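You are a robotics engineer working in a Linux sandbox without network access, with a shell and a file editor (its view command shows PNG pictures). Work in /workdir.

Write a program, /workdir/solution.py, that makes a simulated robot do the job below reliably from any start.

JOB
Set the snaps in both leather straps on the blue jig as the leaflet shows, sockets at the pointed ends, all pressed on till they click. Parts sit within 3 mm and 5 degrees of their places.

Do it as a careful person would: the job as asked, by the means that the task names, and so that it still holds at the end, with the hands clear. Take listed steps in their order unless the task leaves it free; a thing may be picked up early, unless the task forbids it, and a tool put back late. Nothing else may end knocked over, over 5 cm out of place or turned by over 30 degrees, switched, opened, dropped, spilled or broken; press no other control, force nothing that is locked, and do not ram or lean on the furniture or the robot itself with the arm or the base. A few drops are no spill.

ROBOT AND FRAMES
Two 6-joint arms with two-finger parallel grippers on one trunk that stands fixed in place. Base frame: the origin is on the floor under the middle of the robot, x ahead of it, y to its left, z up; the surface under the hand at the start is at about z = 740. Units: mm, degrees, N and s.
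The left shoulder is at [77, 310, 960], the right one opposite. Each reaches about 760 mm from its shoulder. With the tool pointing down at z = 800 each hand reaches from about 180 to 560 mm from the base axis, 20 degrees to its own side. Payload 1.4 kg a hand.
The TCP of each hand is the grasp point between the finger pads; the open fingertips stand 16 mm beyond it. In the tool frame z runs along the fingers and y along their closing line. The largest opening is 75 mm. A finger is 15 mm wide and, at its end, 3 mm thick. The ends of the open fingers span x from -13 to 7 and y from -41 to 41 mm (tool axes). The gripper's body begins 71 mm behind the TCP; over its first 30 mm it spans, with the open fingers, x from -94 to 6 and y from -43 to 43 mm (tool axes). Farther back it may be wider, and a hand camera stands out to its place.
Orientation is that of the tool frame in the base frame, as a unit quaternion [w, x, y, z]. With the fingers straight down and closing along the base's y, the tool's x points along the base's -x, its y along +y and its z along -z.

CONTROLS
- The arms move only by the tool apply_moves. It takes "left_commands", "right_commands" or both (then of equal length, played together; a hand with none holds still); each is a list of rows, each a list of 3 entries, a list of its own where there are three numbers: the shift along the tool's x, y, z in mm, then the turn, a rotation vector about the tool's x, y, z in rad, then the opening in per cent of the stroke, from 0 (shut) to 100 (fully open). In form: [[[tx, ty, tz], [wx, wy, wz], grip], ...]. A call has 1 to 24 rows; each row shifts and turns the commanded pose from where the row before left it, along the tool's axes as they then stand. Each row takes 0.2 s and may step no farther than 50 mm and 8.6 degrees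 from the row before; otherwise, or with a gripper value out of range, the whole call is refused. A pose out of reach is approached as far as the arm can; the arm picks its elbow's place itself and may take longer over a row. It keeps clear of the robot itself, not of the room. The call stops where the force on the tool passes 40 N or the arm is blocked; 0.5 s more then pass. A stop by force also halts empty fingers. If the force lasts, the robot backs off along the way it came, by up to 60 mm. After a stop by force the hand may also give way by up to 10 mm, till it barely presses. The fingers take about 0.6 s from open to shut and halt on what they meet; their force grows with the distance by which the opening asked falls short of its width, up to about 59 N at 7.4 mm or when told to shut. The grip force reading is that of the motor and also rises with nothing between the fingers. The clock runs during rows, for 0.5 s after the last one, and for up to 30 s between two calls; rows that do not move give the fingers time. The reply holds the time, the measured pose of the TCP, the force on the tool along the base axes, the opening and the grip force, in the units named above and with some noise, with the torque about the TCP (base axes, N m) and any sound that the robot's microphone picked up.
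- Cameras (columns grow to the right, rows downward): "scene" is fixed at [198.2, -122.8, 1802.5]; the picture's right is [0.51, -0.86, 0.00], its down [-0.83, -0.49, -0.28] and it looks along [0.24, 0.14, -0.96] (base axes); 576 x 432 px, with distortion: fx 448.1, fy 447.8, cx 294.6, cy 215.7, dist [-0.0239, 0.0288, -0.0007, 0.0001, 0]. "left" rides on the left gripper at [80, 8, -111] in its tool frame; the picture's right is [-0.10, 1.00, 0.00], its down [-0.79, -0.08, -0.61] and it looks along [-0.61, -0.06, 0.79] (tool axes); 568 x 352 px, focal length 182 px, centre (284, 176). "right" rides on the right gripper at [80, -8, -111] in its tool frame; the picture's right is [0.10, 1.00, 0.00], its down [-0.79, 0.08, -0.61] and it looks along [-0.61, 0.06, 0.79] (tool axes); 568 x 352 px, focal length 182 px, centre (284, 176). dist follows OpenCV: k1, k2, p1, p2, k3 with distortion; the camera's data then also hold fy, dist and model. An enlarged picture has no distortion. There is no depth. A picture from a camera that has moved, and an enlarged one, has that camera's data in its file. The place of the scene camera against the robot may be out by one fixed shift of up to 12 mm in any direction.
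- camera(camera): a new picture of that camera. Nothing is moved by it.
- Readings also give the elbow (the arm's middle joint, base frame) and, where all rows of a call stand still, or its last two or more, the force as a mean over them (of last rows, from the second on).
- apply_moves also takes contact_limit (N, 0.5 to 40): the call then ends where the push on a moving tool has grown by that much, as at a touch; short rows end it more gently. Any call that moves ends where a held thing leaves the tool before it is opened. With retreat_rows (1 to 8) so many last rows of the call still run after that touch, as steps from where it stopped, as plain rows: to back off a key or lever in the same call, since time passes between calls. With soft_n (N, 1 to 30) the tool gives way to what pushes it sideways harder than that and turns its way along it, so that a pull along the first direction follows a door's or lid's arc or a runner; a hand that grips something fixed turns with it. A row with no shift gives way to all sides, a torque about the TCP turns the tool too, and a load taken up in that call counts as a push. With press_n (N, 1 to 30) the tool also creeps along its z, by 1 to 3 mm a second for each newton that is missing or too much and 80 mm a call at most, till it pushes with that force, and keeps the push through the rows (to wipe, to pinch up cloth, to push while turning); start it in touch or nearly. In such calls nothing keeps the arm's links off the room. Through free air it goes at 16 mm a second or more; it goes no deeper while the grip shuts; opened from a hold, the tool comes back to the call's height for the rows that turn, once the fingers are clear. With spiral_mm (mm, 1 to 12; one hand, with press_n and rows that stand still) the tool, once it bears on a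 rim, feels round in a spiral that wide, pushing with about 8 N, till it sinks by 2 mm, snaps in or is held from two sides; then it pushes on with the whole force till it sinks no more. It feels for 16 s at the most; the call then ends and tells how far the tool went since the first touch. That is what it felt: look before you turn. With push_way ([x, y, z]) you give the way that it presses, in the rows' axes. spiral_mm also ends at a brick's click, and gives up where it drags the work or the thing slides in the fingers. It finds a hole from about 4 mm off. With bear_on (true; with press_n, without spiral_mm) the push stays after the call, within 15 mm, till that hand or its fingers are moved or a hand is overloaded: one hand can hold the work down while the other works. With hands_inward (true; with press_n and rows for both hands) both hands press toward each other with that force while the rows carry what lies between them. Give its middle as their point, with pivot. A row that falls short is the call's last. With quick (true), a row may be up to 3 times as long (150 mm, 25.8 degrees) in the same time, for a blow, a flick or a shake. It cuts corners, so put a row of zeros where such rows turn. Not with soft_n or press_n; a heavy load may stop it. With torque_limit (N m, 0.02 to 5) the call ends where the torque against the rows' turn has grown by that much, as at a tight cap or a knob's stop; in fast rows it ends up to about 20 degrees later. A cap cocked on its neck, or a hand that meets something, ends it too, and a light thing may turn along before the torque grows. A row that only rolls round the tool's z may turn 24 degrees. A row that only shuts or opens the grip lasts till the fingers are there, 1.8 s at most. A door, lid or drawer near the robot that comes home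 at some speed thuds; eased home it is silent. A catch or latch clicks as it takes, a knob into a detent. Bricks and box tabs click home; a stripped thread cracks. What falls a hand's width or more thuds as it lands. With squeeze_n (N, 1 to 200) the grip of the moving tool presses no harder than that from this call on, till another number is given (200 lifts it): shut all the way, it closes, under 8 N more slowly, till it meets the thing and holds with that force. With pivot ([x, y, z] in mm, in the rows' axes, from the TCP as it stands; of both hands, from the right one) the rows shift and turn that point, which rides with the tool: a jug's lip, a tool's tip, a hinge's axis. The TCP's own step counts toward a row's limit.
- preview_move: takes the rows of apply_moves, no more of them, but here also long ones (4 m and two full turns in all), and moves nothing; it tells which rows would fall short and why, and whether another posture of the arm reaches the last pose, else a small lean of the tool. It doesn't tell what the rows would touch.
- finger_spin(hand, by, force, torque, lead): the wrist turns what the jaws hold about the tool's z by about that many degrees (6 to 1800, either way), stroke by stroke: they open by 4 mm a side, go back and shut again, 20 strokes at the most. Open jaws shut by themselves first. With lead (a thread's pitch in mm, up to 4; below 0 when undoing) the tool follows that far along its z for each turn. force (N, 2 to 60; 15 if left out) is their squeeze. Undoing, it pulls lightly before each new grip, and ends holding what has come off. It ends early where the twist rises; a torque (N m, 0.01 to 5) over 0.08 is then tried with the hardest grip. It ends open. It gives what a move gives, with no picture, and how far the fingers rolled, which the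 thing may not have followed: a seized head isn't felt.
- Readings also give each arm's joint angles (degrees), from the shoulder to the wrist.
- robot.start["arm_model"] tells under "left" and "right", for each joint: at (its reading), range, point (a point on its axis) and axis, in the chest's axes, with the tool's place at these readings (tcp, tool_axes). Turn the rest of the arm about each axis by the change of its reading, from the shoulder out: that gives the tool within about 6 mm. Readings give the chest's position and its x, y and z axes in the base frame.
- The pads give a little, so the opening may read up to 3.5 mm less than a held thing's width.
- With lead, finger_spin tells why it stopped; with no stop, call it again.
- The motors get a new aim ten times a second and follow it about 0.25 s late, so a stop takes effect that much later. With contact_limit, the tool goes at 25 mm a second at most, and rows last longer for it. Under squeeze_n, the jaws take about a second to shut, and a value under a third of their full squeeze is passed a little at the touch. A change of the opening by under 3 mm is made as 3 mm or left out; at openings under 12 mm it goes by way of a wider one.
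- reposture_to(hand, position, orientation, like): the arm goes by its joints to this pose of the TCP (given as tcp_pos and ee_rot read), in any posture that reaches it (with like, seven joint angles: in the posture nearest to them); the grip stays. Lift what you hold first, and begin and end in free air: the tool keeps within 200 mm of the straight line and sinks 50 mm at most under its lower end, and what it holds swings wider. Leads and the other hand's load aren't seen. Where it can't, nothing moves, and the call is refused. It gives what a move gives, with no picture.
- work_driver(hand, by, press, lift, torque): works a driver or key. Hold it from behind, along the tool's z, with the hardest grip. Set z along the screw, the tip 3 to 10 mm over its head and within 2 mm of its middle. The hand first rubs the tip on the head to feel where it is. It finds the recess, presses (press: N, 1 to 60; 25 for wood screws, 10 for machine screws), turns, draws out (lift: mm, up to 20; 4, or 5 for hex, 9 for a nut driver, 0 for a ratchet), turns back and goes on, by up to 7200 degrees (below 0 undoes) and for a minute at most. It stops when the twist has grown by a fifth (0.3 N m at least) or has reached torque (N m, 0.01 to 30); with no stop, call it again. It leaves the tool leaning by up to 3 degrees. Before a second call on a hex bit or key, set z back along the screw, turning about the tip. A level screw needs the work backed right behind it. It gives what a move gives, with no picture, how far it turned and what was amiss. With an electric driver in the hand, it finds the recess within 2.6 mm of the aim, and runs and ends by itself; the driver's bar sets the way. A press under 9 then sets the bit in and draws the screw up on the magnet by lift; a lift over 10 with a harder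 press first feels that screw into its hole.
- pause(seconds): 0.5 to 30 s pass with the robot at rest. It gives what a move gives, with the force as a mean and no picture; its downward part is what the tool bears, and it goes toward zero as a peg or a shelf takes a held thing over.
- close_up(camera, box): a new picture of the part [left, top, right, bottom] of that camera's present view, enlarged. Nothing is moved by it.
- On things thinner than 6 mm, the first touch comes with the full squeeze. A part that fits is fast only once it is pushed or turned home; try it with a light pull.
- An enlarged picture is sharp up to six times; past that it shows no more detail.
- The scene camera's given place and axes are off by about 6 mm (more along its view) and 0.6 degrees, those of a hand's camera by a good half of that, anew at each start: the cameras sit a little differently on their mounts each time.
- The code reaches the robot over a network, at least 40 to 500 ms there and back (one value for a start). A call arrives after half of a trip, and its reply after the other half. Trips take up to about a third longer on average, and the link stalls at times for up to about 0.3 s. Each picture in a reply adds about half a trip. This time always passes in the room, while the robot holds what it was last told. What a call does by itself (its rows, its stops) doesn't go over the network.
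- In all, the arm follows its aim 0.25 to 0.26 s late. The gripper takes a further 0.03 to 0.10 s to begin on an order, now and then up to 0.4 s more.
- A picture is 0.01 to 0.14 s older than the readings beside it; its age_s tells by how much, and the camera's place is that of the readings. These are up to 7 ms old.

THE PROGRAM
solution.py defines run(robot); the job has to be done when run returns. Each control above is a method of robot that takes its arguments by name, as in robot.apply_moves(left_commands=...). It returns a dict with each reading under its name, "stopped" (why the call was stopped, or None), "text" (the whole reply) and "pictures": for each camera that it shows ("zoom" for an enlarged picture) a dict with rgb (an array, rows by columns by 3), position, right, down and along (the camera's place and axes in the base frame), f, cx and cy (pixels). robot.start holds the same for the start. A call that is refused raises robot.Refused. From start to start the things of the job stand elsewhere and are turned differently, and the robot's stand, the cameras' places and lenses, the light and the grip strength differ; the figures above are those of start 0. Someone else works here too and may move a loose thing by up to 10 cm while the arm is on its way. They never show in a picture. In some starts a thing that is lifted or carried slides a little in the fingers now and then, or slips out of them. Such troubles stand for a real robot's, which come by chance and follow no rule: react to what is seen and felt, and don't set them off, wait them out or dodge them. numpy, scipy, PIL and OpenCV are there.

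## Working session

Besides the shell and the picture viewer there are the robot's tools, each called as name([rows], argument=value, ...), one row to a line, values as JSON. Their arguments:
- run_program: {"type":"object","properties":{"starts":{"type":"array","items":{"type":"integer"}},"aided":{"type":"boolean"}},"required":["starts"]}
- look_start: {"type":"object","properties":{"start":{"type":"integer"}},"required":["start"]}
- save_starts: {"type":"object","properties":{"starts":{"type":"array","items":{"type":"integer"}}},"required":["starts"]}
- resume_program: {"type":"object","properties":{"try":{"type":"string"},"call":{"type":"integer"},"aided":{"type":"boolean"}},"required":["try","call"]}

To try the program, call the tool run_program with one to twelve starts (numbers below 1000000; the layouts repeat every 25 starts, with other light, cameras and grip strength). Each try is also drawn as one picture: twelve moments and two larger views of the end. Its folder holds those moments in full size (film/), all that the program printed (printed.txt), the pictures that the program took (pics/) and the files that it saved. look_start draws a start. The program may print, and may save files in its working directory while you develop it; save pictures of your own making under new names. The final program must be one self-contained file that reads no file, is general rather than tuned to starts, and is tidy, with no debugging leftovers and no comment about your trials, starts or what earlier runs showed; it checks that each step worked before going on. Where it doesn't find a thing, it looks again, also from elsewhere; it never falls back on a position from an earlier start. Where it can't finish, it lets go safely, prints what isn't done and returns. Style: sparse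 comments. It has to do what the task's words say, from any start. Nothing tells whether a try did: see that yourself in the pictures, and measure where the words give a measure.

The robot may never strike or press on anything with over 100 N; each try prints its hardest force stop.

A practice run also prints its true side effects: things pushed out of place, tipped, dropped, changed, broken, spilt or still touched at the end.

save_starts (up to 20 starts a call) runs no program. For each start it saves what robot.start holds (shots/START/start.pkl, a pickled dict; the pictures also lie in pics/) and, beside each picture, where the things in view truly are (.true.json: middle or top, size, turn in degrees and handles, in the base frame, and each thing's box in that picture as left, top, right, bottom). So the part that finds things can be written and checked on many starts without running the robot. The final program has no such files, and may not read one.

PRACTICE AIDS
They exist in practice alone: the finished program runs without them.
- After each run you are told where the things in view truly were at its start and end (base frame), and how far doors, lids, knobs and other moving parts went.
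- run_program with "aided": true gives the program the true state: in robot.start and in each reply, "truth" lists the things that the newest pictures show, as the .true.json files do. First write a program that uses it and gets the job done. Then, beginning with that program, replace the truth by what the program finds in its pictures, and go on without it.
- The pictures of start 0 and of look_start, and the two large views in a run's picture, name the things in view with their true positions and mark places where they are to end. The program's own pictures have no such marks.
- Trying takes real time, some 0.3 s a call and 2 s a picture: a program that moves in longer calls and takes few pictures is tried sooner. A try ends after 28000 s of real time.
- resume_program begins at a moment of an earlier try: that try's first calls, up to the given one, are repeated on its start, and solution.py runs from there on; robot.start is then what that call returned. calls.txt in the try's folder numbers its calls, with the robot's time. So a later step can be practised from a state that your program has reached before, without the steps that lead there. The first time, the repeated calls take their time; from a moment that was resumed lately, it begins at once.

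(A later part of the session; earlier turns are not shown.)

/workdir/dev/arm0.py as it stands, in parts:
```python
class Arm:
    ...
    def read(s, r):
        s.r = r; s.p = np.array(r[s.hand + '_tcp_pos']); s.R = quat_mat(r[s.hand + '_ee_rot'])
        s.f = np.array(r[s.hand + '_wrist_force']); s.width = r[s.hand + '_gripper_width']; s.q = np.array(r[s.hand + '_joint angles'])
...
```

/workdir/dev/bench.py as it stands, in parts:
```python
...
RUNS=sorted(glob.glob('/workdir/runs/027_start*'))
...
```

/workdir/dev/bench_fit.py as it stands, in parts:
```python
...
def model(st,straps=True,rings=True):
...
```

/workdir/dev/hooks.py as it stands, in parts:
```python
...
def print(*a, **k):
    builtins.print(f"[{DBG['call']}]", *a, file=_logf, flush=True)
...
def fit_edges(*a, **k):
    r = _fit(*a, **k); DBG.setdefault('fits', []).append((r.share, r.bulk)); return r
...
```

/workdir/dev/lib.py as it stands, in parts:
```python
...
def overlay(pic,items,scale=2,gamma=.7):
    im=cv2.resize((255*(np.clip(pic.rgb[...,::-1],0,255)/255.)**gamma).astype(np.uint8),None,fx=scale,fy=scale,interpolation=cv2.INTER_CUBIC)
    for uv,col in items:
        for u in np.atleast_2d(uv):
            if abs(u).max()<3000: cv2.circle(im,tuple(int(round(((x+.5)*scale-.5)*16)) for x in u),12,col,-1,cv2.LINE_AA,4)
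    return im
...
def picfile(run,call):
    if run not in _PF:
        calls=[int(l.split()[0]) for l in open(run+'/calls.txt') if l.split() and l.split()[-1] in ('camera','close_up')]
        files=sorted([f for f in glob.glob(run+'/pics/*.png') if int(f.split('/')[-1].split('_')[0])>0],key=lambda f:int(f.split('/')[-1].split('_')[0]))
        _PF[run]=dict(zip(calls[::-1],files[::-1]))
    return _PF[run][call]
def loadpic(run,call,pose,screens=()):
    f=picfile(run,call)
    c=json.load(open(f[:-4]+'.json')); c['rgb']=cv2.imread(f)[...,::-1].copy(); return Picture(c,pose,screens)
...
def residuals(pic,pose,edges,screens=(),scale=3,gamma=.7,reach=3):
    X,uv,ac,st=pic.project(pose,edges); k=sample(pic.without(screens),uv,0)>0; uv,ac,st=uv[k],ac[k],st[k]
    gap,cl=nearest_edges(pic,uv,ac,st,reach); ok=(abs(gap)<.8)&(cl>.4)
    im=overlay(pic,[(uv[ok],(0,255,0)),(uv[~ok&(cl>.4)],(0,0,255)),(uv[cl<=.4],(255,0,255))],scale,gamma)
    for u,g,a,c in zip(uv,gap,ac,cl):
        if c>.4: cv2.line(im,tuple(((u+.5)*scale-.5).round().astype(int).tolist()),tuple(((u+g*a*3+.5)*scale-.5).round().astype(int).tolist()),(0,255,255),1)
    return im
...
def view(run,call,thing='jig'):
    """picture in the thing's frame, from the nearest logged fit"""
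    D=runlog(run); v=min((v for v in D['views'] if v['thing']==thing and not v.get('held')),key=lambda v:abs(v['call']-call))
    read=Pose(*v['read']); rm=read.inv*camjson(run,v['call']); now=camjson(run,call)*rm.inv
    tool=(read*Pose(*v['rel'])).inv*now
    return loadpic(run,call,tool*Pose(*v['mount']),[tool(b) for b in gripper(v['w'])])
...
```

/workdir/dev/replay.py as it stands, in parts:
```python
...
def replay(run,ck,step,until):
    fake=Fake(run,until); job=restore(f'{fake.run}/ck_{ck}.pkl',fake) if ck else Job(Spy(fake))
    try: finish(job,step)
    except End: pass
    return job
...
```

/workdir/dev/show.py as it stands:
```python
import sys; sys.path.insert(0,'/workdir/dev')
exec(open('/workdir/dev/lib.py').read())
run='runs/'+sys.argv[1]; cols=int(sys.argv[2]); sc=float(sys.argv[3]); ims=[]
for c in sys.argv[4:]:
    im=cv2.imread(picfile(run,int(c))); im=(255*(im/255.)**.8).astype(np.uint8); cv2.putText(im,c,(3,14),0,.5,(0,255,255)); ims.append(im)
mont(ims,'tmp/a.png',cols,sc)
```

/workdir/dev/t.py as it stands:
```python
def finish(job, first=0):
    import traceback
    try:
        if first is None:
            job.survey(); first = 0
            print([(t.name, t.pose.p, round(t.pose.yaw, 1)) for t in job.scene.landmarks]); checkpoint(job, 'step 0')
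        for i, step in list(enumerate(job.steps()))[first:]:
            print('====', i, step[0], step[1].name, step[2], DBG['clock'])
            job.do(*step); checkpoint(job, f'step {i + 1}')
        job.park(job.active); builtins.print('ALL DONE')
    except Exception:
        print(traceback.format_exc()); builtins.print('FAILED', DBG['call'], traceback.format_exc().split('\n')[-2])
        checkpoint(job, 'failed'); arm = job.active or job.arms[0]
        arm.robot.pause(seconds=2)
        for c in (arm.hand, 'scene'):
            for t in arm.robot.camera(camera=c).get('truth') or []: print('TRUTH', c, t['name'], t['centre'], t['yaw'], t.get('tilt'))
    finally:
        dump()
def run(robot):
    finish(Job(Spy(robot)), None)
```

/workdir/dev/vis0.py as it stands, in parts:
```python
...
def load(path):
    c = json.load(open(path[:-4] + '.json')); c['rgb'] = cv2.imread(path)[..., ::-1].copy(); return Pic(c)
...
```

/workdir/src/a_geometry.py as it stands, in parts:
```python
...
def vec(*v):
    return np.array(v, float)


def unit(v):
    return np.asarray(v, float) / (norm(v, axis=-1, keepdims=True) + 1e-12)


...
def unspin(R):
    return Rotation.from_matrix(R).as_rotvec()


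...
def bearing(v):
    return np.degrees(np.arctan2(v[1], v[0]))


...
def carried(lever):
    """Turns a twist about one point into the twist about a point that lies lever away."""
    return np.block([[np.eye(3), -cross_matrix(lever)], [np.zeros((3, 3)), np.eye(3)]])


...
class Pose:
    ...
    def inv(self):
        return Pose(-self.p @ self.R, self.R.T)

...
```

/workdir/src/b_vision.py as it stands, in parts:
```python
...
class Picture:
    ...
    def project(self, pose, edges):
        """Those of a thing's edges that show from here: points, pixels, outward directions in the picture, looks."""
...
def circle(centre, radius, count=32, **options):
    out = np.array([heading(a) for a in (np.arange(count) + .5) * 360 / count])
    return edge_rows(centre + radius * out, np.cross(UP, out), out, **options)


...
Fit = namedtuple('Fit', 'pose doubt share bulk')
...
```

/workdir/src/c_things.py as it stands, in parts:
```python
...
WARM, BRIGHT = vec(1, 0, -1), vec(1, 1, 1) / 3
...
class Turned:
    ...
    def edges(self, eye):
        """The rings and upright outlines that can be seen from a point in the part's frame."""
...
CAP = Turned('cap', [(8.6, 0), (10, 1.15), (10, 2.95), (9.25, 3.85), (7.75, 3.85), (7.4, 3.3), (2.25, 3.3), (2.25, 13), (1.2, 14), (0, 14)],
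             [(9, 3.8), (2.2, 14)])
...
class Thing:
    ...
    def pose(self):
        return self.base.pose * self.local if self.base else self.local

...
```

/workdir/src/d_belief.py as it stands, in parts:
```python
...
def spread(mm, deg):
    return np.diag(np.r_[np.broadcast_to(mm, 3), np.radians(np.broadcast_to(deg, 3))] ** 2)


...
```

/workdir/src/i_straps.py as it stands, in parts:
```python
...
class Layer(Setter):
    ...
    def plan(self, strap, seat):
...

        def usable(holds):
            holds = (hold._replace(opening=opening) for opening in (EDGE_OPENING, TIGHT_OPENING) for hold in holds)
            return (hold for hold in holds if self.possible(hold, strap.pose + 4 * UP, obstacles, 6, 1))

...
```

```bash
cd /workdir && grep -n -v "   reg\|   settle" runs/028_start16/log.txt | cut -c1-170 | awk '/==== 3/{f=1} f' | head -90; grep -c . runs/028_start16/log.txt; grep "SEEN\|SETBACK" runs/028_start4/log.txt | cut -c1-120
```

```text
114:[156] ==== 3 brass cap (85, 24, -3.6) 200.5
115:[156] pick brass cap left 32.0
119:[164]    measure brass cap [-0.93 -0.28  1.16] tilt -0.1 score 0.35 bulk 0.87
123:[167]  at [-0.6   0.31 -0.09]
124:[168]  shut 3.2
126:[170]  held [ 8.26 -0.2  23.21]
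130:[177]    measure brass cap [-0.35  0.    0.24] tilt -0.7 score 0.42 bulk 0.91
133:[188]    measure brass cap [-0.29 -0.02  0.17] tilt -0.1 score 0.44 bulk 0.90
135:[188]  over [ 1.78 -2.3  11.3 ]
136:[189]  down [-0.45 -0.25  2.24]
138:[191]    measure brass cap [0.02 0.02 0.03] tilt 0.6 score 0.41 bulk 0.90
139:[191]  SEEN brass cap left [ 0.2  -0.61  2.61] lean 31
141:[195]    measure brass cap [ 1.41 -0.85 -0.23] tilt 2.7 score 0.20 bulk 0.60
142:[195]  lies [ 0.46 -1.58 -0.23] 5.096651207072045
143:[195] SETBACK the brass cap does not lie in its pocket
145:[199]  glimpse 0.41338935 [566.89   7.96 770.13] 180.0
146:[200]  closer 0.32456616 [566.53   8.13 770.13] 180.0
147:[200]    measure brass cap [-0.45  0.06  0.79] tilt 2.4 score 0.33 bulk 0.65
148:[200]    measure brass cap [ 0.19  0.   -0.26] tilt -0.7 score 0.35 bulk 0.65
149:[200]  RECOGNISED [566.14   8.39 763.66] 178.24686535763118
150:[200]  lies [-7.21  6.35 18.12] 178.24686535763118
151:[200] across left [np.float64(344.28983560044037), 40, 1] 178.24686535763118
152:[200] pick brass cap left 40.00000000000001
156:[206] SETBACK the brass cap is not where it was
158:[210]  glimpse 0.44091558 [566.51   7.74 770.13] 180.0
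159:[211]  closer 0.34319466 [566.43   7.81 770.13] 180.0
160:[211]    measure brass cap [-0.01  0.06  0.77] tilt 6.3 score 0.35 bulk 0.76
161:[211]    measure brass cap [-0.17  0.02  0.34] tilt -0.6 score 0.35 bulk 0.73
162:[211]  RECOGNISED [565.8    8.46 764.28] 174.19589282063905
163:[211]  lies [-7.36  6.11 18.7 ] 174.19589282063905
164:[211] across left [np.float64(316.78352840672085), 40, 1] 174.19589282063905
165:[211] pick brass cap left 40.00000000000001
169:[217] SETBACK the brass cap is not where it was
171:[221]  glimpse 0.3692915 [566.35   7.91 770.13] 180.0
172:[222]  closer 0.33516514 [567.23   7.55 770.13] 180.0
173:[222]    measure brass cap [-1.11  0.13  1.66] tilt 2.8 score 0.33 bulk 0.68
174:[222]    measure brass cap [-1.93 -0.09  2.4 ] tilt 0.5 score 0.36 bulk 0.75
175:[222]  RECOGNISED [564.45   9.59 767.2 ] 176.66391727650532
176:[222]  lies [-8.74  7.72 21.65] 176.66391727650532
177:[222] across left [np.float64(325.2603512802615), 40, 1] 176.66391727650532
178:[222] pick brass cap left 40.00000000000001
182:[228] SETBACK the brass cap is not where it was
184:[232]  glimpse 0.35858446 [565.53   8.9  770.13] 180.0
185:[233]  closer 0.3310634 [569.02   4.83 758.35] 14.999999999999996
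186:[233]    measure brass cap [ 4.74  0.29 -5.57] tilt 0.8 score 0.31 bulk 0.89
187:[233]    measure brass cap [ 0.18  0.02 -0.2 ] tilt -0.2 score 0.43 bulk 0.89
188:[233]  RECOGNISED [574.98   2.03 759.35] 14.762708583073984
189:[233]  lies [-1.3  -0.54  0.04] 14.762708583073984
190:[233] across left [np.float64(-6.220164329772711), 36, 3] 14.762708583073984
191:[233] pick brass cap left 36.0
195:[239]    measure brass cap [0.04 0.22 0.63] tilt 0.1 score 0.37 bulk 0.83
208:[346]   >> apply_moves ['stopped in row 7 (left hand): the arm was blocked (hand on something outside); the commanded pose is now the measured one']
211:[372]   >> apply_moves ['stopped in row 13 (left hand): the arm was blocked (hand on something outside); the commanded pose is now the measured one']
213:[384] SETBACK the left hand does not come to rest
214:[384] across left [np.float64(-6.615085009071648), 36, 3] 14.839881344047523
215:[384] pick brass cap left 36.0
219:[393]    measure brass cap [-1.06  0.02  0.12] tilt -1.2 score 0.32 bulk 0.78
233:[488]  at [ 1.45 -0.86  2.38]
234:[489]  shut 3.2
235:[490] SETBACK the brass cap does not sit in the fingers
236:[492]   >> apply_moves ["left hand out of reach, approached as far as the arm can: row 6 (row 6: the arm can't take that pose from this posture; short by 19.0 mm and 
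238:[495]  glimpse 0.41561645 [524.98   4.89 770.14] 180.0
239:[496]  closer 0.38503176 [525.1    4.53 768.86] 150.0
240:[496]    measure brass cap [-0.35  0.36 -6.74] tilt 0.0 score 0.23 bulk 0.41
241:[496]    measure brass cap [ 2.01 -0.25 -1.87] tilt -27.4 score 0.25 bulk 0.63
242:[496]  glimpse 0.35558188 [560.78  10.48 770.14] 180.0
243:[497]  closer 0.2723082 [558.53  10.92 769.97] 165.0
244:[497]    measure brass cap [ 3.04  0.05 -4.15] tilt 0.0 score 0.26 bulk 0.52
245:[497]    measure brass cap [ 2.16 -0.21 -3.14] tilt 0.0 score 0.27 bulk 0.48
246:[497]  glimpse 0.3442642 [568.58 -38.13 765.98] 90.0
247:[498]  closer 0.22860691 [568.65 -37.9  765.98] 90.0
248:[498]    measure brass cap [ 3.84 -0.   -4.17] tilt 0.0 score 0.24 bulk 0.52
249:[498]    measure brass cap [ 3.98 -0.18 -4.4 ] tilt 0.0 score 0.23 bulk 0.54
252:[501]  glimpse 0.4151347 [543.59  -8.26 770.24] 180.0
253:[502]  closer 0.41095087 [546.47  -9.99 766.  ] 128.0
254:[502]    measure brass cap [-0.43 -0.13  1.48] tilt -0.7 score 0.39 bulk 0.85
255:[502]    measure brass cap [-0.4   0.    0.61] tilt -0.4 score 0.39 bulk 0.86
256:[502]  RECOGNISED [550.88 -11.86 763.89] 126.8698195976043
257:[502]  lies [-29.55  -9.15  15.43] 126.8698195976043
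258:[502] across left [np.float64(-20.59472175075263), 28, 1] 126.8698195976043
259:[502] pick brass cap left 27.999999999999996
261:[505] SETBACK the brass cap is not where it was
263:[510]  glimpse 0.44310343 [533.04 -56.67 766.  ] 128.0
264:[511]  closer 0.3231633 [532.64 -57.01 770.24] 180.0
265:[511]    measure brass cap [ 2.54  0.01 -4.32] tilt -1.3 score 0.23 bulk 0.61
266:[511]    measure brass cap [ 0.19  0.   -0.39] tilt -0.2 score 0.35 bulk 0.61
267:[511]  RECOGNISED [535.41 -56.08 758.54] 178.44728014597248
268:[511]  lies [-46.48 -54.02  12.88] 178.44728014597248
269:[511] across right [np.float64(135.17383357396568), -40, 1] 178.44728014597248
270:[511] pick brass cap right 40.00000000000001
457
[58]  SEEN brass cap left [-0.12  0.08 -0.32] lean 10
[93]  SEEN brass cap left [-0.54  0.29 -0.29] lean 9
[127]  SEEN brass cap left [-0.37  0.25 -0.47] lean 9
[156]  SEEN brass cap left [ 0.26  0.79 -0.94] lean 16
[195]  SEEN nickel cap right [-1.25 -0.79  2.39] lean 12
[208]  SEEN nickel cap right [-0.93 -0.2   2.5 ] lean 10
[244]  SEEN nickel cap right [ 0.28 -0.34 -0.4 ] lean 12
[289]  SEEN nickel cap right [ 0.04 -0.05  1.71] lean 18
[331]  SEEN nickel cap right [0.99 0.07 1.55] lean 25
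```

```bash
cd /workdir && python3 dev/show.py 028_start16 3 1 188 191 195 200 233 239; ls runs/028_start16/dbg | sed -n 20,40p | tr '\n' ' '; python3 - <<'EOF'
import pickle
D=pickle.load(open('/workdir/runs/028_start16/log.pkl','rb'))
for c in (188,190,191,192,193,194,195,200,233):
    n,k,r=D['replies'][c]
    print(c,n,[(t['centre'],t.get('tilt')) for t in r.get('truth') or [] if 'cap' in t['name'] and abs(t['centre'][0]-577)<12 and abs(t['centre'][1])<15], r.get('left_tcp_pos'))
EOF
```

```text
0177_19_cap.jpg 0188_20_cap.jpg 0191_21_cap.jpg 0195_22_cap.jpg 0200_23_cap.jpg 0200_24_cap.jpg 0200_25_cap.jpg 0206_26_FAILcap.jpg 0211_27_cap.jpg 0211_28_cap.jpg 0211_29_cap.jpg 0217_30_FAILcap.jpg 0222_31_cap.jpg 0222_32_cap.jpg 0222_33_cap.jpg 0228_34_FAILcap.jpg 0233_35_cap.jpg 0233_36_cap.jpg 0233_37_cap.jpg 0239_38_cap.jpg 0393_39_cap.jpg 188 close_up [([580.0, -3.0, 771.0], 1)] None
190 camera [([577.0, -2.0, 763.0], 1)] None
191 close_up [([577.0, -2.0, 763.0], 1)] None
192 apply_moves [([579.0, -2.0, 761.0], 15)] [576.5, -6.5, 784.1]
193 apply_moves [([579.0, -2.0, 761.0], 15)] [578.0, -7.3, 807.6]
194 camera [([579.0, -2.0, 761.0], 15)] None
195 close_up [([579.0, -2.0, 761.0], 15)] None
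200 close_up [([579.0, -2.0, 761.0], 15)] None
233 close_up [([579.0, -2.0, 761.0], 15)] None
```

View /workdir/tmp/a.png

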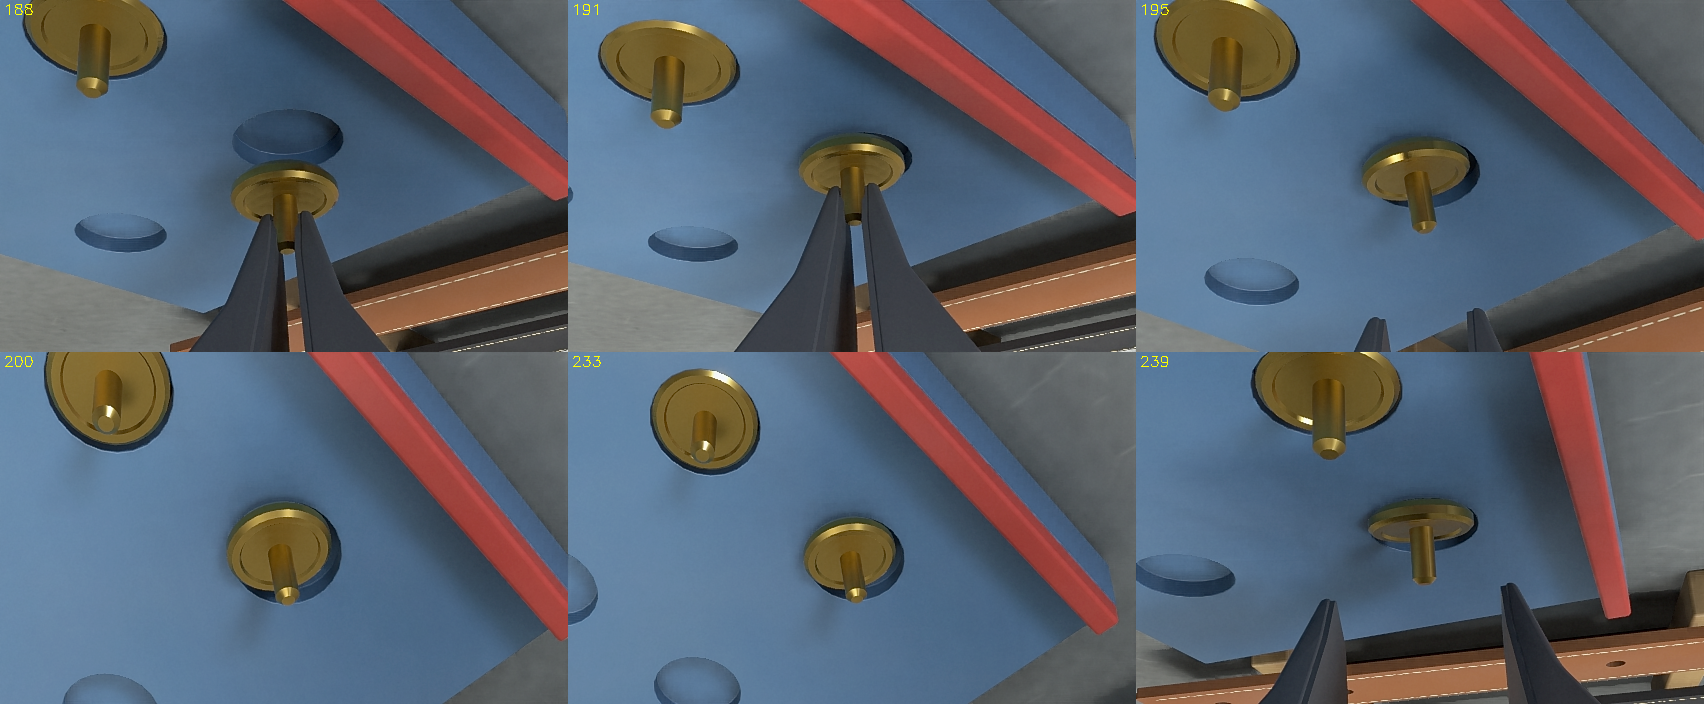

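```bash
cd /workdir && sed -i "s/^        def usable(holds):/        def usable(holds):/; s/            holds = (hold._replace(opening=opening) for opening in (EDGE_OPENING, TIGHT_OPENING) for hold in holds)/            opened = (hold._replace(opening=opening) for opening in (EDGE_OPENING, TIGHT_OPENING) for hold in holds)/; s/return (hold for hold in holds if self.possible(hold, strap.pose + 4/return (hold for hold in opened if self.possible(hold, strap.pose + 4/" src/i_straps.py && sed -n 114,142p runs/028_start16/log.txt | cut -c1-150; cat > tmp/r1.py <<'EOF'
exec(open('/workdir/dev/replay.py').read())
job=replay('028_start16',156,3,188)
arm=job.arms[0]; sc=job.scene; jig=sc.jig; cap=arm.load
pic=loadpic('/workdir/runs/028_start16',188,arm.pose*arm.mount,arm.corners)
builtins.print('jig',jig.pose.p,jig.pose.yaw,'cap',cap.pose.p,'cam',pic.pose.p)
im=residuals(pic,jig.pose,sc.edges(jig),[cap.corners],scale=3,reach=6)
for u in pic.project(cap.pose,CAP.edges(cap.pose.inv(pic.pose.p)))[1]: cv2.circle(im,tuple(((u+.5)*3-.5).round().astype(int).tolist()),1,(255,255,0),-1)
cv2.imwrite('/workdir/tmp/a.png',im)
EOF
python3 tmp/r1.py
```

```text
[156] ==== 3 brass cap (85, 24, -3.6) 200.5
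[156] pick brass cap left 32.0
[159]    reg l board seek True 0.99/1.00 [ 0.16 -1.35  1.53 -0.1   0.17  0.06]
[162]    settle 2.5 2 [ 0.26 -0.21  0.35] room 57
[163]    reg l board track True 0.97/0.99 [-0.29  0.7   0.72 -0.03  0.09  0.08]
[164]    measure brass cap [-0.93 -0.28  1.16] tilt -0.1 score 0.35 bulk 0.87
[166]    settle (1.4, 1.4, 1) 2 [-1.    0.2  -0.41] room 56
[167]    reg l board track True 0.89/0.97 [-0.37  0.41  0.33  0.03  0.07  0.1 ]
[167]    settle (1.4, 1.4, 1) 0 [-0.77  0.29 -0.19] room 56
[167]  at [-0.6   0.31 -0.09]
[168]  shut 3.2
[169]    reg l board track True 0.89/0.96 [ 0.09  0.04  0.18 -0.    0.03  0.04]
[170]  held [ 8.26 -0.2  23.21]
[174]    reg l jig seek True 0.85/0.90 [-0.47 -0.33 -1.4   0.06  0.01 -0.19]
[175]    settle 1.8 1 [-1.    0.47 -2.22] room 30
[176]    reg l jig track True 0.76/0.81 [ 0.25  0.61 -0.29  0.12 -0.01 -0.06]
[177]    measure brass cap [-0.35  0.    0.24] tilt -0.7 score 0.42 bulk 0.91
[186]    settle 0.5 9 [ 0.37  0.2  -0.51] room 27
[187]    reg l jig track True 0.78/0.82 [-0.41 -0.55  0.02  0.03  0.01 -0.06]
[188]    measure brass cap [-0.29 -0.02  0.17] tilt -0.1 score 0.44 bulk 0.90
[188]    settle 0.5 0 [-0.58 -0.51 -0.53] room 26
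[188]  over [ 1.78 -2.3  11.3 ]
[189]  down [-0.45 -0.25  2.24]
[190]    reg l jig track True 0.74/0.78 [ 0.38  0.17  0.6   0.03 -0.02 -0.04]
[191]    measure brass cap [0.02 0.02 0.03] tilt 0.6 score 0.41 bulk 0.90
[191]  SEEN brass cap left [ 0.2  -0.61  2.61] lean 31
[194]    reg l jig track True 0.67/0.82 [ 0.12  0.64 -0.34  0.08  0.07  0.06]
[195]    measure brass cap [ 1.41 -0.85 -0.23] tilt 2.7 score 0.20 bulk 0.60
[195]  lies [ 0.46 -1.58 -0.23] 5.096651207072045
jig [493.36 -32.14 756.12] 7.692094273812471 cap [576.45   0.99 763.84] cam [471.98  73.9  836.05]
```

View /workdir/tmp/a.png

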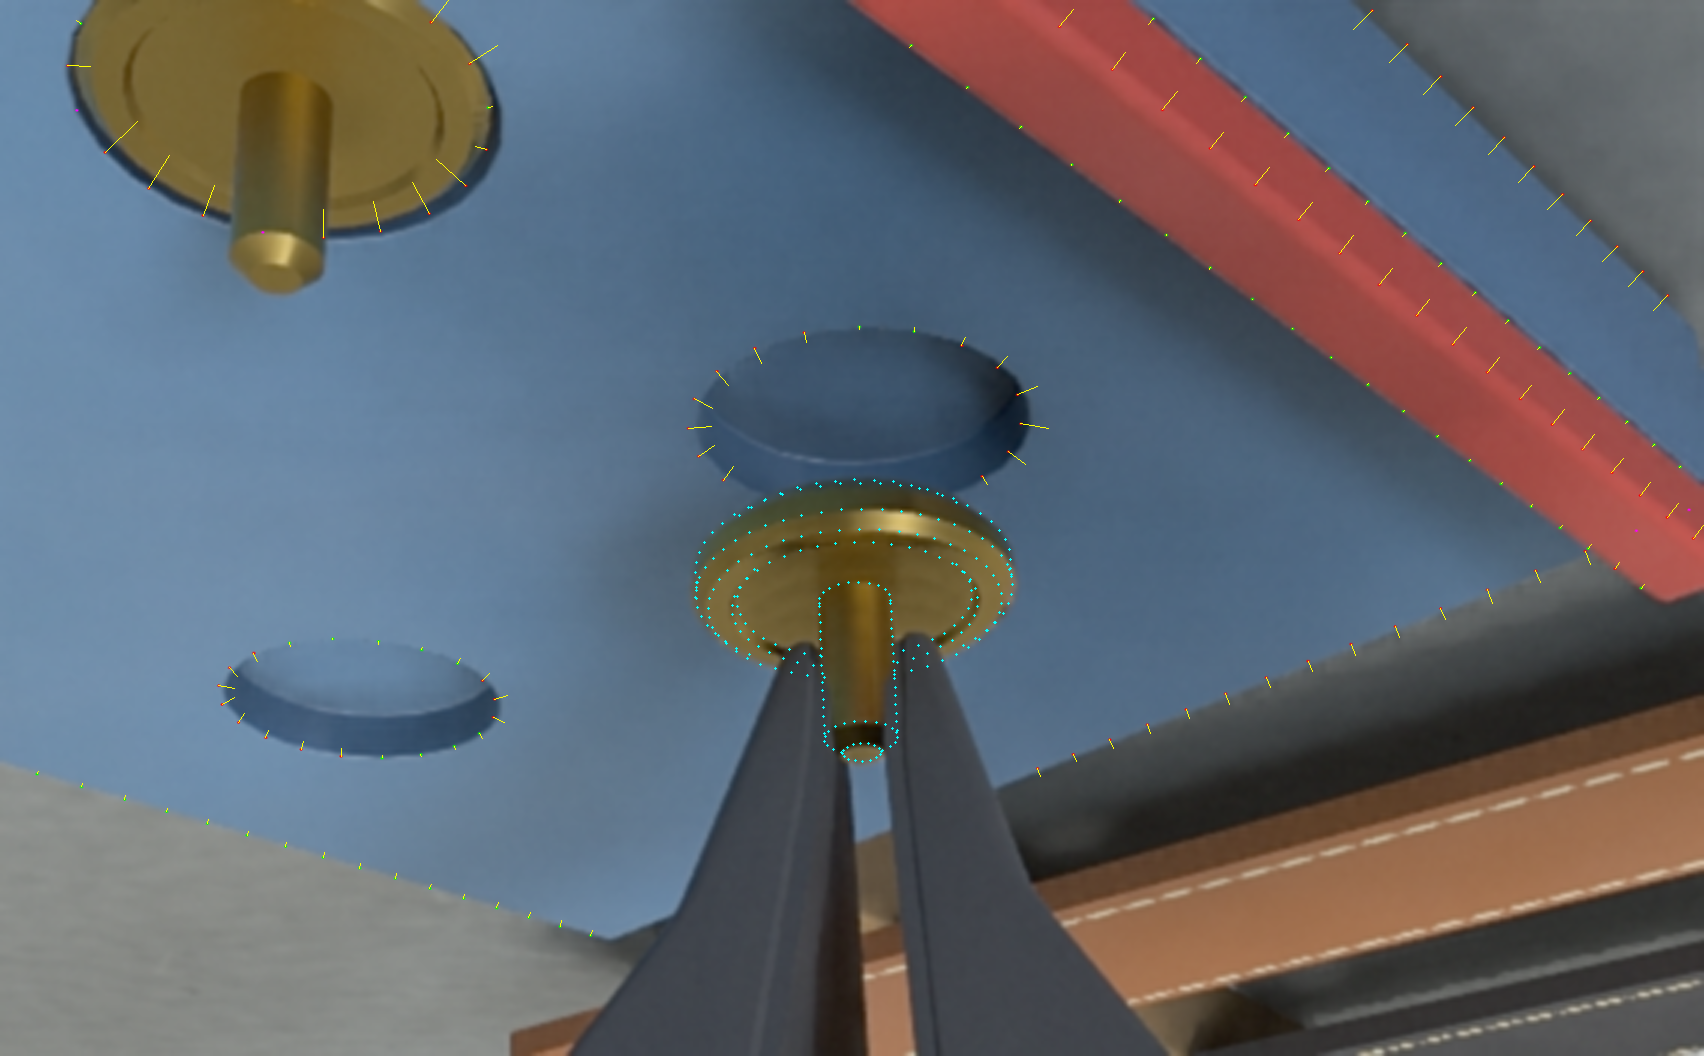

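```bash
cd /workdir && cat > tmp/r1.py <<'EOF'
exec(open('/workdir/dev/replay.py').read())
job=replay('028_start16',156,3,188)
arm=job.arms[0]; sc=job.scene; jig=sc.jig; cap=arm.load
pic=loadpic('/workdir/runs/028_start16',187,arm.pose*arm.mount,arm.corners)
builtins.print(json.load(open(picfile('/workdir/runs/028_start16',187)[:-4]+'.json')))
builtins.print(json.load(open(picfile('/workdir/runs/028_start16',188)[:-4]+'.json')))
im=residuals(pic,jig.pose,sc.edges(jig),[cap.corners],scale=3,reach=3)
cv2.imwrite('/workdir/tmp/a.png',im)
EOF
python3 tmp/r1.py
```

```text
{'position': [472.3, 68.1, 838.0], 'right': [0.5774, 0.8161, 0.0236], 'down': [0.2253, -0.187, 0.9561], 'along': [0.7847, -0.5468, -0.2919], 'f': 181.5, 'cx': 284.0, 'cy': 176.0, 'age_s': 0.027}
{'position': [472.3, 68.1, 838.0], 'right': [0.5774, 0.8161, 0.0236], 'down': [0.2253, -0.187, 0.9561], 'along': [0.7847, -0.5468, -0.2919], 'f': 755.2, 'cx': 299.4, 'cy': 312.5, 'age_s': 0.03}
```

View /workdir/tmp/a.png

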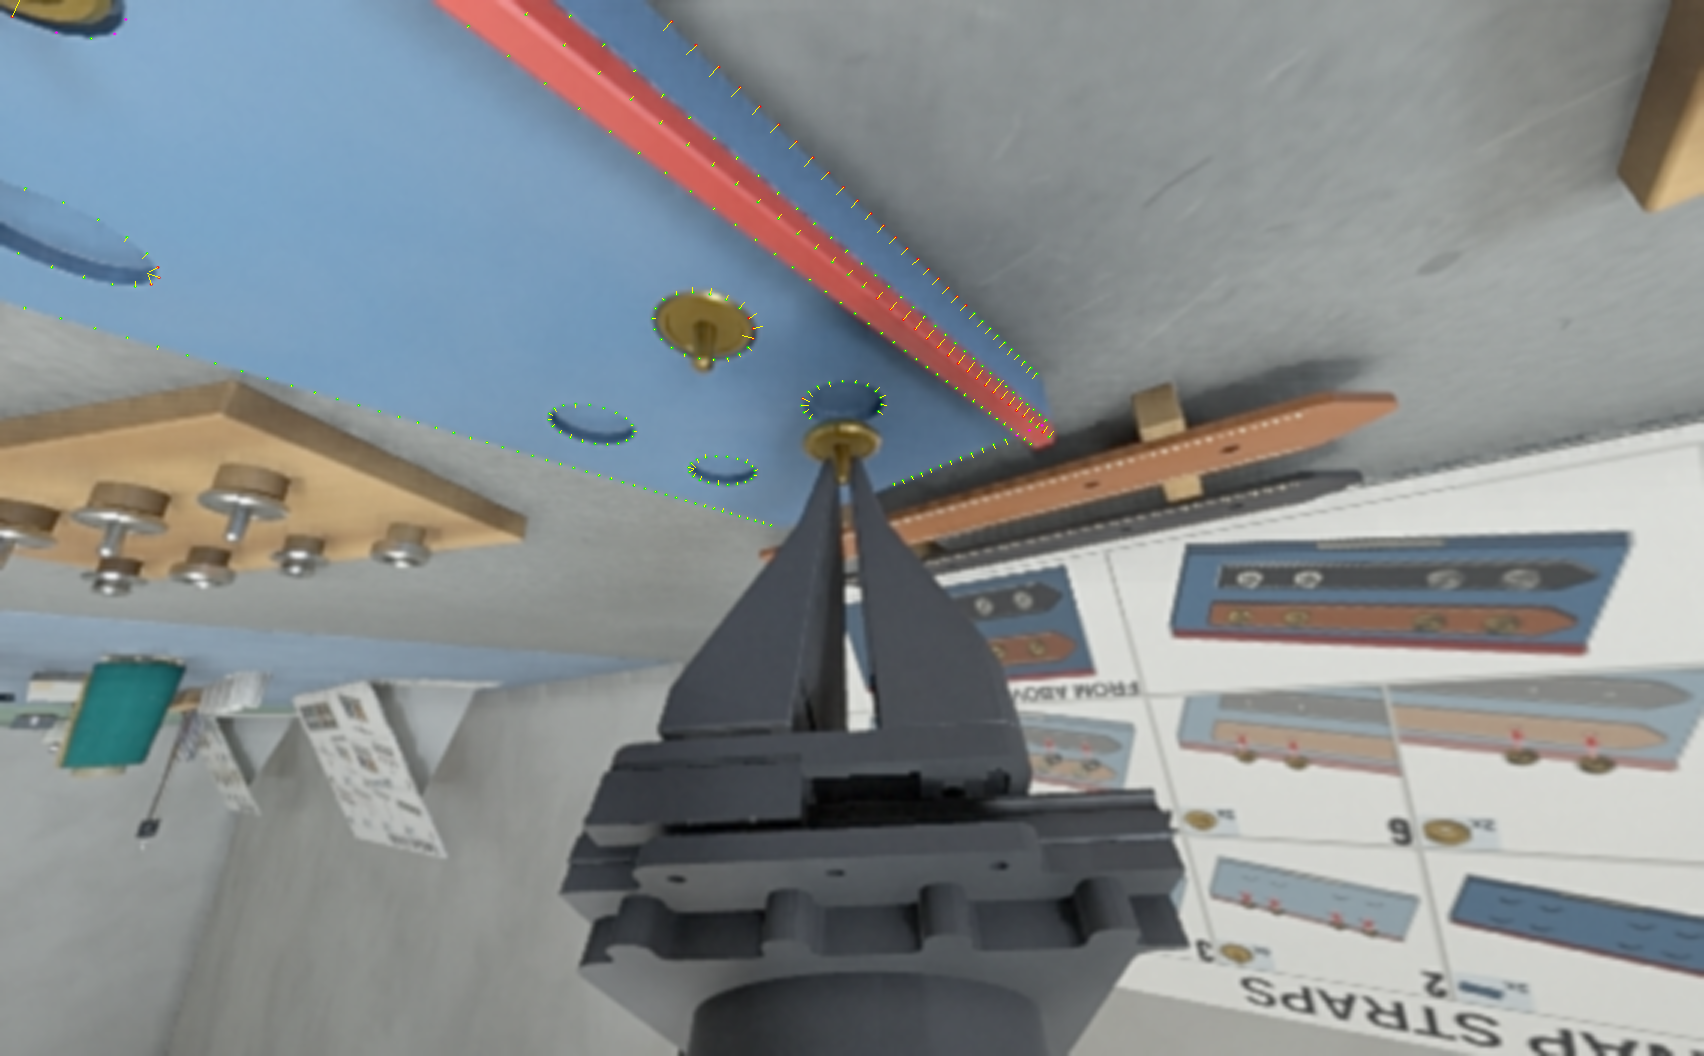

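```bash
cd /workdir && cat dev/bench.py dev/bench_make.py dev/bench_fit.py; ls tmp/*.pkl; ls runs | grep -c .; du -sh runs; df -h /workdir | tail -1
```

```text
exec(open('/workdir/dev/lib.py').read())
import re
RUNS=sorted(glob.glob('/workdir/runs/027_start*'))
STEPS=Job.steps(None)
def steps_of(run):
    return [(int(m[1]),int(m[2])) for m in re.finditer(r'\[(\d+)\] ==== (\d+)',open(run+'/log.txt').read())]
def step_at(run,call,_c={}):
    if run not in _c: _c[run]=steps_of(run)
    return max([s for c,s in _c[run] if c<call],default=-1)
def kinds(run,_c={}):
    if run not in _c: _c[run]={int(l.split()[0]):l.split()[-1] for l in open(run+'/calls.txt') if l.split()}
    return _c[run]
def approaches(run):
    """(wide call, step) for the first close-up with a held part 17 mm over its seat"""
    D=runlog(run); out=[]; jig={v['call']:v for v in D['views'] if v['thing']=='jig'}
    for s in D['shots']:
        if s['held'] and s['call']-1 in jig and (not out or out[-1][0]!=s['call']-1):
            v=jig[s['call']-1]; z=Pose(*v['pose']).inv(s['pose'][0])[2]; st=step_at(run,s['call']); seat=STEPS[st][2]
            if z-seat[2]>16 and norm(Pose(*v['pose']).inv(s['pose'][0])[:2]-seat[:2])<8: out.append((s['call']-1,st))
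    return out
exec(open('/workdir/dev/bench.py').read())
# truth: pixel ray of the seat in the close-up, in the camera frame; the held part as a screen
cases=[]
for run in RUNS:
    D=runlog(run)
    for c,st in approaches(run):
        pic=view(run,c+1); seat=vec(*STEPS[st][2]); v=[v for v in D['views'] if v['thing']=='jig' and v['call']==c][0]
        s=[s for s in D['shots'] if s['call']==c+1 and s['held']][0]
        held=(Pose(*v['pose']).inv*Pose(*s['pose']))(STEPS[st][1].corners)
        if st<8:
            at=seat+3.6*UP
            f=fit_edges(pic,circle(vec(0,0,0),10.6,60,step=BRIGHT),Pose(at),spread((3,3,.01),.01),[held],slack=3.5)
            if f.bulk<.7: print('skip',run,c,f.bulk); continue
            X=f.pose.p
        else:
            at=seat; uv,score=match_shape(pic,POST.edges(pic.pose.p-seat),Pose(seat),3.5,[held])
            if score<.2: print('skip',run,c,score); continue
            r=pic.ray(uv); X=pic.pose.p+r*(seat[2]-pic.pose.p[2])/r[2]
        cases.append(dict(run=run,call=c,step=st,at=at,ray=unit(pic.pose.inv(X)),held=held,old=X-at))
pickle.dump(cases,open('/workdir/tmp/cases.pkl','wb'))
for run in RUNS:
    print(run[-8:],' '.join('%.1f'%norm(c['old']) for c in cases if c['run']==run))
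exec(open('/workdir/dev/bench.py').read())
cases=pickle.load(open('/workdir/tmp/cases.pkl','rb')); rng=np.random.default_rng(0)
def model(st,straps=True,rings=True):
    rows=[JIG.edges]; screens=[]
    for k,(m,y) in enumerate(ROWS.items()):
        if st>8+k:
            if straps: rows.append(moved(STRAPS[m].edges,Pose((0,y,STRAP_TOP))))
        elif rings:
            for j,x in enumerate(HOLES): rows.append(moved(FILLED_POCKET if st>4*k+j else POCKET,Pose((x,y,0))))
    for j in range(10,st): screens.append(Pose(STEPS[j][2])(STEPS[j][1].corners))
    return np.vstack(rows),screens
def evaluate(label,show=False,**o):
    res={}; rng=np.random.default_rng(0)
    for c in cases:
        pic=view(c['run'],c['call']); E,S=model(c['step'],**o)
        A=carried(-pic.pose.p); doubt=A@spread(2.5,.6)@A.T
        start=Pose().nudged(A@(rng.normal(size=6)*np.r_[.7,.7,.7,np.radians([.2,.2,.2])]))
        f=fit_edges(pic,E,start,doubt,S+[c['held']]); cam=f.pose.inv*pic.pose; r=cam.R@c['ray']
        X=cam.p+r*(c['at'][2]-cam.p[2])/r[2]; res.setdefault(c['run'],[]).append((X-c['at'],f.share,f.bulk,c['step'],c['call']))
    allr=[r for v in res.values() for r in v]
    for name,sel in (('caps',[r for r in allr if r[3]<8]),('tops',[r for r in allr if r[3]>8])):
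        e=np.array([norm(r[0]) for r in sel]); print(label,name,'median %.2f p90 %.2f max %.2f'%(np.median(e),np.quantile(e,.9),e.max()),'share min %.2f p10 %.2f'%(min(r[1] for r in sel),np.quantile([r[1] for r in sel],.1)),'bulk min %.2f med %.2f'%(min(r[2] for r in sel),np.median([r[2] for r in sel])))
    if show:
        for run,v in res.items(): print(run[-8:],' '.join('%d:%.1f'%(r[4],norm(r[0])) for r in v))
    return res
if __name__=='__main__':
    evaluate('bare',straps=False,rings=False); evaluate('full',True)
tmp/cases.pkl
tmp/views.pkl
tmp/views010.pkl
57
2.2G	runs
/dev/vda        252G  3.9G   78G   5% /
```

```bash
cd /workdir && cat > dev/bench_depth.py <<'EOF'
__name__='x'
exec(open('/workdir/dev/bench_fit.py').read())
def ringdepth(c,r=10.5):
    pic=view(c['run'],c['call']+1); at=c['at']; s=unit(at-pic.pose.p)
    E=circle(vec(0,0,0),r,90,step=BRIGHT)
    f=fit_edges(pic,E,Pose(at),spread((3,3,.01),.01),[c['held']],slack=3.5)
    for _ in range(2): f=fit_edges(pic,E,f.pose,spread(.5,.3)+block_diag(np.outer(s,s)*400,np.zeros((3,3))),[c['held']],slack=1)
    return norm(f.pose.p-pic.pose.p),norm(at-pic.pose.p),f.bulk,np.degrees(np.arcsin(-s[2])),bearing(s)
def widedepth(c,E=None,mm=6,deg=2):
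    pic=view(c['run'],c['call']); E0,S=model(c['step']); E=E0 if E is None else E
    A=carried(-pic.pose.p); doubt=A@spread(mm,deg)@A.T; f=fit_edges(pic,E,Pose(),doubt,S+[c['held']],slack=1.5)
    f=fit_edges(pic,E,f.pose,doubt,S+[c['held']],slack=1.5)
    return norm(f.pose(c['at'])-pic.pose.p),f.bulk
if sys.argv[-1]=='go':
  for run in RUNS:
    print(run[-8:],end=' ')
    for c in cases:
        if c['run']==run and c['step']<8:
            d,old,b,el,be=ringdepth(c); w,wb=widedepth(c); print('| %.1f %.1f e%.0f b%.0f'%(d-old,d-w,el,be),end=' ')
    print()
EOF
python3 dev/bench_depth.py go
```

```text
_start10 | -0.4 -0.3 e30 b136 | -0.0 -0.0 e33 b134 | -0.9 -0.5 e40 b127 | -1.4 -0.8 e46 b122 | -0.6 -0.9 e41 b-148 | -0.5 -0.7 e48 b-145 | -1.1 -1.3 e53 b-139 | -1.2 -1.5 e54 b-135 
_start11 | -1.2 -1.1 e38 b-152 | -0.9 -0.7 e44 b-149 | -1.5 -0.9 e56 b-145 | -2.2 -1.1 e56 b-142 | -1.1 -1.1 e45 b-76 | -1.0 -1.0 e42 b-72 | -1.1 -1.1 e37 b-63 | -1.3 -1.2 e34 b-59 
_start13 | 0.3 0.2 e45 b92 | -0.7 -0.7 e46 b87 | -0.5 -0.4 e43 b78 | -0.3 -0.3 e42 b73 | -0.7 -0.9 e44 b175 | -1.2 -1.3 e52 b175 | -1.2 -0.9 e50 b171 
_start14 | -0.3 -0.5 e41 b141 | -0.8 -0.8 e48 b139 | -1.0 -1.1 e55 b130 | -1.4 -1.1 e54 b126 | -0.9 -0.9 e40 b-138 | -1.2 -1.2 e46 b-134 | -1.8 -1.7 e54 b-127 | -1.5 -1.5 e53 b-123 
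_start16 | -2.4 -1.9 e54 b-56 | -1.8 -1.7 e49 b-52 | -1.2 -1.0 e40 b-46 | -1.3 -0.9 e37 b-42 | -1.9 -0.2 e53 b32 | -0.9 0.4 e54 b30 | -0.8 0.4 e42 b24 | -3.1 0.2 e42 b26 | -1.3 0.4 e41 b25 | -1.6 0.2 e41 b25 | -1.4 0.4 e42 b25 | -1.8 -0.4 e42 b25 | -2.2 0.2 e42 b26 | -2.0 0.2 e42 b26 | -0.7 0.0 e42 b25 | -1.7 0.2 e43 b25 
7_start3 | -2.0 -2.2 e54 b-27 | -1.4 -1.4 e54 b-24 | -1.1 -0.8 e46 b-21 | -0.9 -0.6 e41 b-18 | -1.6 -1.5 e55 b72 | -1.4 -1.2 e55 b67 | -1.5 -1.3 e53 b57 | -1.0 -2.2 e49 b53 
7_start4 
7_start6 | -1.2 -0.8 e52 b-44 | -0.9 -0.6 e49 b-41 | -0.7 -0.5 e40 b-35 | -0.9 -0.8 e34 b-32 | -0.7 0.0 e53 b42 | -0.6 -0.4 e53 b39 | -0.0 -0.4 e43 b33 | 0.3 -0.2 e38 b31 
7_start8 | -2.2 -1.9 e53 b-47 | -1.7 -1.6 e50 b-43 | -1.0 -0.8 e38 b-37 | -1.3 -0.9 e35 b-34 | -1.5 -1.5 e55 b45 | -1.5 -1.5 e55 b42 | -6.1 -1.6 e54 b37 | -1.4 -1.6 e50 b33 
7_start9 | -0.7 -0.6 e49 b70 | -0.5 -0.5 e45 b64 | -0.2 -0.2 e40 b56 | -0.2 -0.3 e37 b53 | -1.3 -0.7 e33 b140 | -0.5 -0.1 e38 b137 | -1.4 -1.0 e44 b130 | -2.8 -1.1 e49 b125 
```

```bash
cd /workdir && cat > tmp/r2.py <<'EOF'
exec(open('/workdir/dev/bench_depth.py').read())
run='/workdir/runs/028_start16'
for call in (174,176,187,190):
    c=dict(run=run,call=call,step=3,at=vec(85,24,0),held=Pose((85,24,6))(CAP.corners))
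    pic=view(run,call); old=norm(c['at']-pic.pose.p)
    E,S=model(3); A=carried(-pic.pose.p); doubt=A@spread(6,2)@A.T
    f=Fit(Pose(),0,0,0)
    for sl in (1.5,1.5,3):
        f=fit_edges(pic,E,f.pose,doubt,S+[c['held']],slack=sl); cam=f.pose.inv*pic.pose
        print(call,'%.1f'%(norm(cam.p-c['at'])-old),'%.2f %.2f'%(f.share,f.bulk),cam.p-pic.pose.p,np.degrees(unspin(f.pose.R)))
    if call!=174: print('ring',ringdepth(c,10.6))
EOF
python3 tmp/r2.py; grep "reg l jig" runs/028_start16/log.txt | head -30 | cut -c1-110
```

```text
174 -0.0 0.81 0.87 [ 0.    0.01 -0.03] [0.01 0.   0.01]
174 0.0 0.81 0.87 [-0.01  0.   -0.01] [ 0.  0. -0.]
174 0.1 0.80 0.87 [-0.34 -0.07 -0.1 ] [ 0.01  0.06 -0.07]
176 0.1 0.76 0.80 [0.16 0.08 0.36] [-0.1  -0.05  0.06]
176 0.1 0.76 0.80 [0.19 0.08 0.33] [-0.09 -0.05  0.06]
176 0.2 0.76 0.80 [0.14 0.08 0.37] [-0.1  -0.05  0.05]
ring (np.float64(148.4495384709096), np.float64(148.58610920158583), np.float64(1.0), np.float64(32.204071063714856), np.float64(-42.491041820338204))
187 0.2 0.80 0.83 [-0.01  0.07  0.3 ] [-0.08 -0.03  0.05]
187 0.2 0.80 0.83 [-0.02  0.07  0.28] [-0.07 -0.03  0.05]
187 0.5 0.81 0.85 [-0.12  0.15  0.63] [-0.16 -0.05  0.08]
ring (np.float64(147.81600208672438), np.float64(147.97255356925848), np.float64(1.0), np.float64(32.69638083488389), np.float64(-42.38298325943911))
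190 0.1 0.76 0.80 [0.12 0.09 0.27] [-0.07 -0.02  0.05]
190 0.1 0.77 0.80 [0.12 0.09 0.25] [-0.06 -0.02  0.04]
190 0.3 0.74 0.79 [0.02 0.11 0.4 ] [-0.1  -0.02  0.04]
ring (np.float64(143.51873140241457), np.float64(145.7249417375647), np.float64(0.6935483870967742), np.float64(30.200371110474023), np.float64(-42.44084057820565))
[36]    reg l jig aside True 0.83/0.91 [ 1.8   1.18 -0.58  0.18  0.08 -0.04]
[39]    reg l jig aside True 0.80/0.87 [ 0.32 -0.13 -0.28  0.07  0.03 -0.03]
[45]    reg l jig aside True 0.79/0.87 [ 0.13 -0.01 -0.17  0.04  0.   -0.04]
[47]    reg l jig aside True 0.76/0.85 [ 0.05  0.04 -0.06 -0.    0.   -0.03]
[52]    reg l jig seek True 0.83/0.90 [-0.2   1.08 -2.88  0.63  0.1  -0.22]
[55]    reg l jig track True 0.84/0.91 [ 0.87  0.81 -0.17  0.22 -0.02  0.  ]
[61]    reg l jig track True 0.85/0.89 [-0.08 -0.4   0.07  0.06 -0.01 -0.08]
[66]    reg l jig track True 0.82/0.90 [0.05 0.25 0.09 0.03 0.   0.05]
[73]    reg l jig track True 0.82/0.90 [-0.35 -0.22 -0.04  0.02 -0.01 -0.05]
[76]    reg l jig track True 0.86/0.92 [-0.05 -0.02  0.02  0.09 -0.03 -0.03]
[80]    reg l jig track True 0.82/0.89 [ 0.39  0.32 -0.19  0.04  0.05  0.03]
[102]    reg l jig seek True 0.85/0.91 [ 0.27  0.21 -1.55  0.3  -0.02 -0.22]
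[104]    reg l jig track True 0.76/0.90 [-0.04  0.38 -0.46  0.26  0.1  -0.15]
[112]    reg l jig track True 0.83/0.90 [0.56 0.35 0.16 0.06 0.03 0.04]
[115]    reg l jig track True 0.80/0.89 [-0.04  0.05 -0.08  0.02  0.02 -0.01]
[118]    reg l jig track True 0.78/0.88 [ 0.25  0.32 -0.06  0.05 -0.03 -0.02]
[122]    reg l jig track True 0.82/0.91 [ 0.05  0.09 -0.47  0.09  0.09  0.03]
[142]    reg l jig seek True 0.86/0.90 [-0.16 -0.44 -1.16  0.07 -0.12 -0.2 ]
[145]    reg l jig track True 0.75/0.79 [ 0.19  0.81 -0.88  0.1   0.04 -0.08]
[148]    reg l jig track True 0.78/0.81 [ 0.26  0.51  0.06  0.03 -0.01  0.04]
[151]    reg l jig track True 0.71/0.78 [ 0.44  0.42  0.16  0.04  0.01 -0.01]
[155]    reg l jig track True 0.81/0.85 [-0.4  -0.11 -0.36  0.02  0.02 -0.02]
[174]    reg l jig seek True 0.85/0.90 [-0.47 -0.33 -1.4   0.06  0.01 -0.19]
[176]    reg l jig track True 0.76/0.81 [ 0.25  0.61 -0.29  0.12 -0.01 -0.06]
[187]    reg l jig track True 0.78/0.82 [-0.41 -0.55  0.02  0.03  0.01 -0.06]
[190]    reg l jig track True 0.74/0.78 [ 0.38  0.17  0.6   0.03 -0.02 -0.04]
[194]    reg l jig track True 0.67/0.82 [ 0.12  0.64 -0.34  0.08  0.07  0.06]
[198]    reg l jig seek True 0.81/0.90 [-0.56  0.41 -1.27 -0.01 -0.02  0.03]
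[202]    reg l jig seek True 0.78/0.87 [-0.15  1.18 -1.46  0.01  0.15 -0.14]
[205]    reg l jig seek True 0.79/0.85 [-0.18 -0.12  0.66  0.13 -0.03 -0.13]
```

```bash
cd /workdir && cat > tmp/r1.py <<'EOF'
exec(open('/workdir/dev/replay.py').read())
ims=[]
for call in (177,188,191):
    job=replay('028_start16',156,3,call)
    arm=job.arms[0]; sc=job.scene; jig=sc.jig; cap=arm.load
    pic=loadpic('/workdir/runs/028_start16',call,arm.pose*arm.mount,arm.corners)
    ims.append(overlay(pic,[(pic.project(jig.pose,sc.edges(jig))[1],(0,255,0)),(pic.project(cap.pose,CAP.edges(cap.pose.inv(pic.pose.p)))[1][::3],(255,255,0))],2)[:560])
cv2.imwrite('/workdir/tmp/a.png',np.vstack(ims))
EOF
python3 tmp/r1.py
```

```text
Traceback (most recent call last):
  File "/workdir/tmp/r1.py", line 7, in <module>
    ims.append(overlay(pic,[(pic.project(jig.pose,sc.edges(jig))[1],(0,255,0)),(pic.project(cap.pose,CAP.edges(cap.pose.inv(pic.pose.p)))[1][::3],(255,255,0))],2)[:560])
                                                                                            ^^^^^^^^
AttributeError: 'NoneType' object has no attribute 'pose'
```

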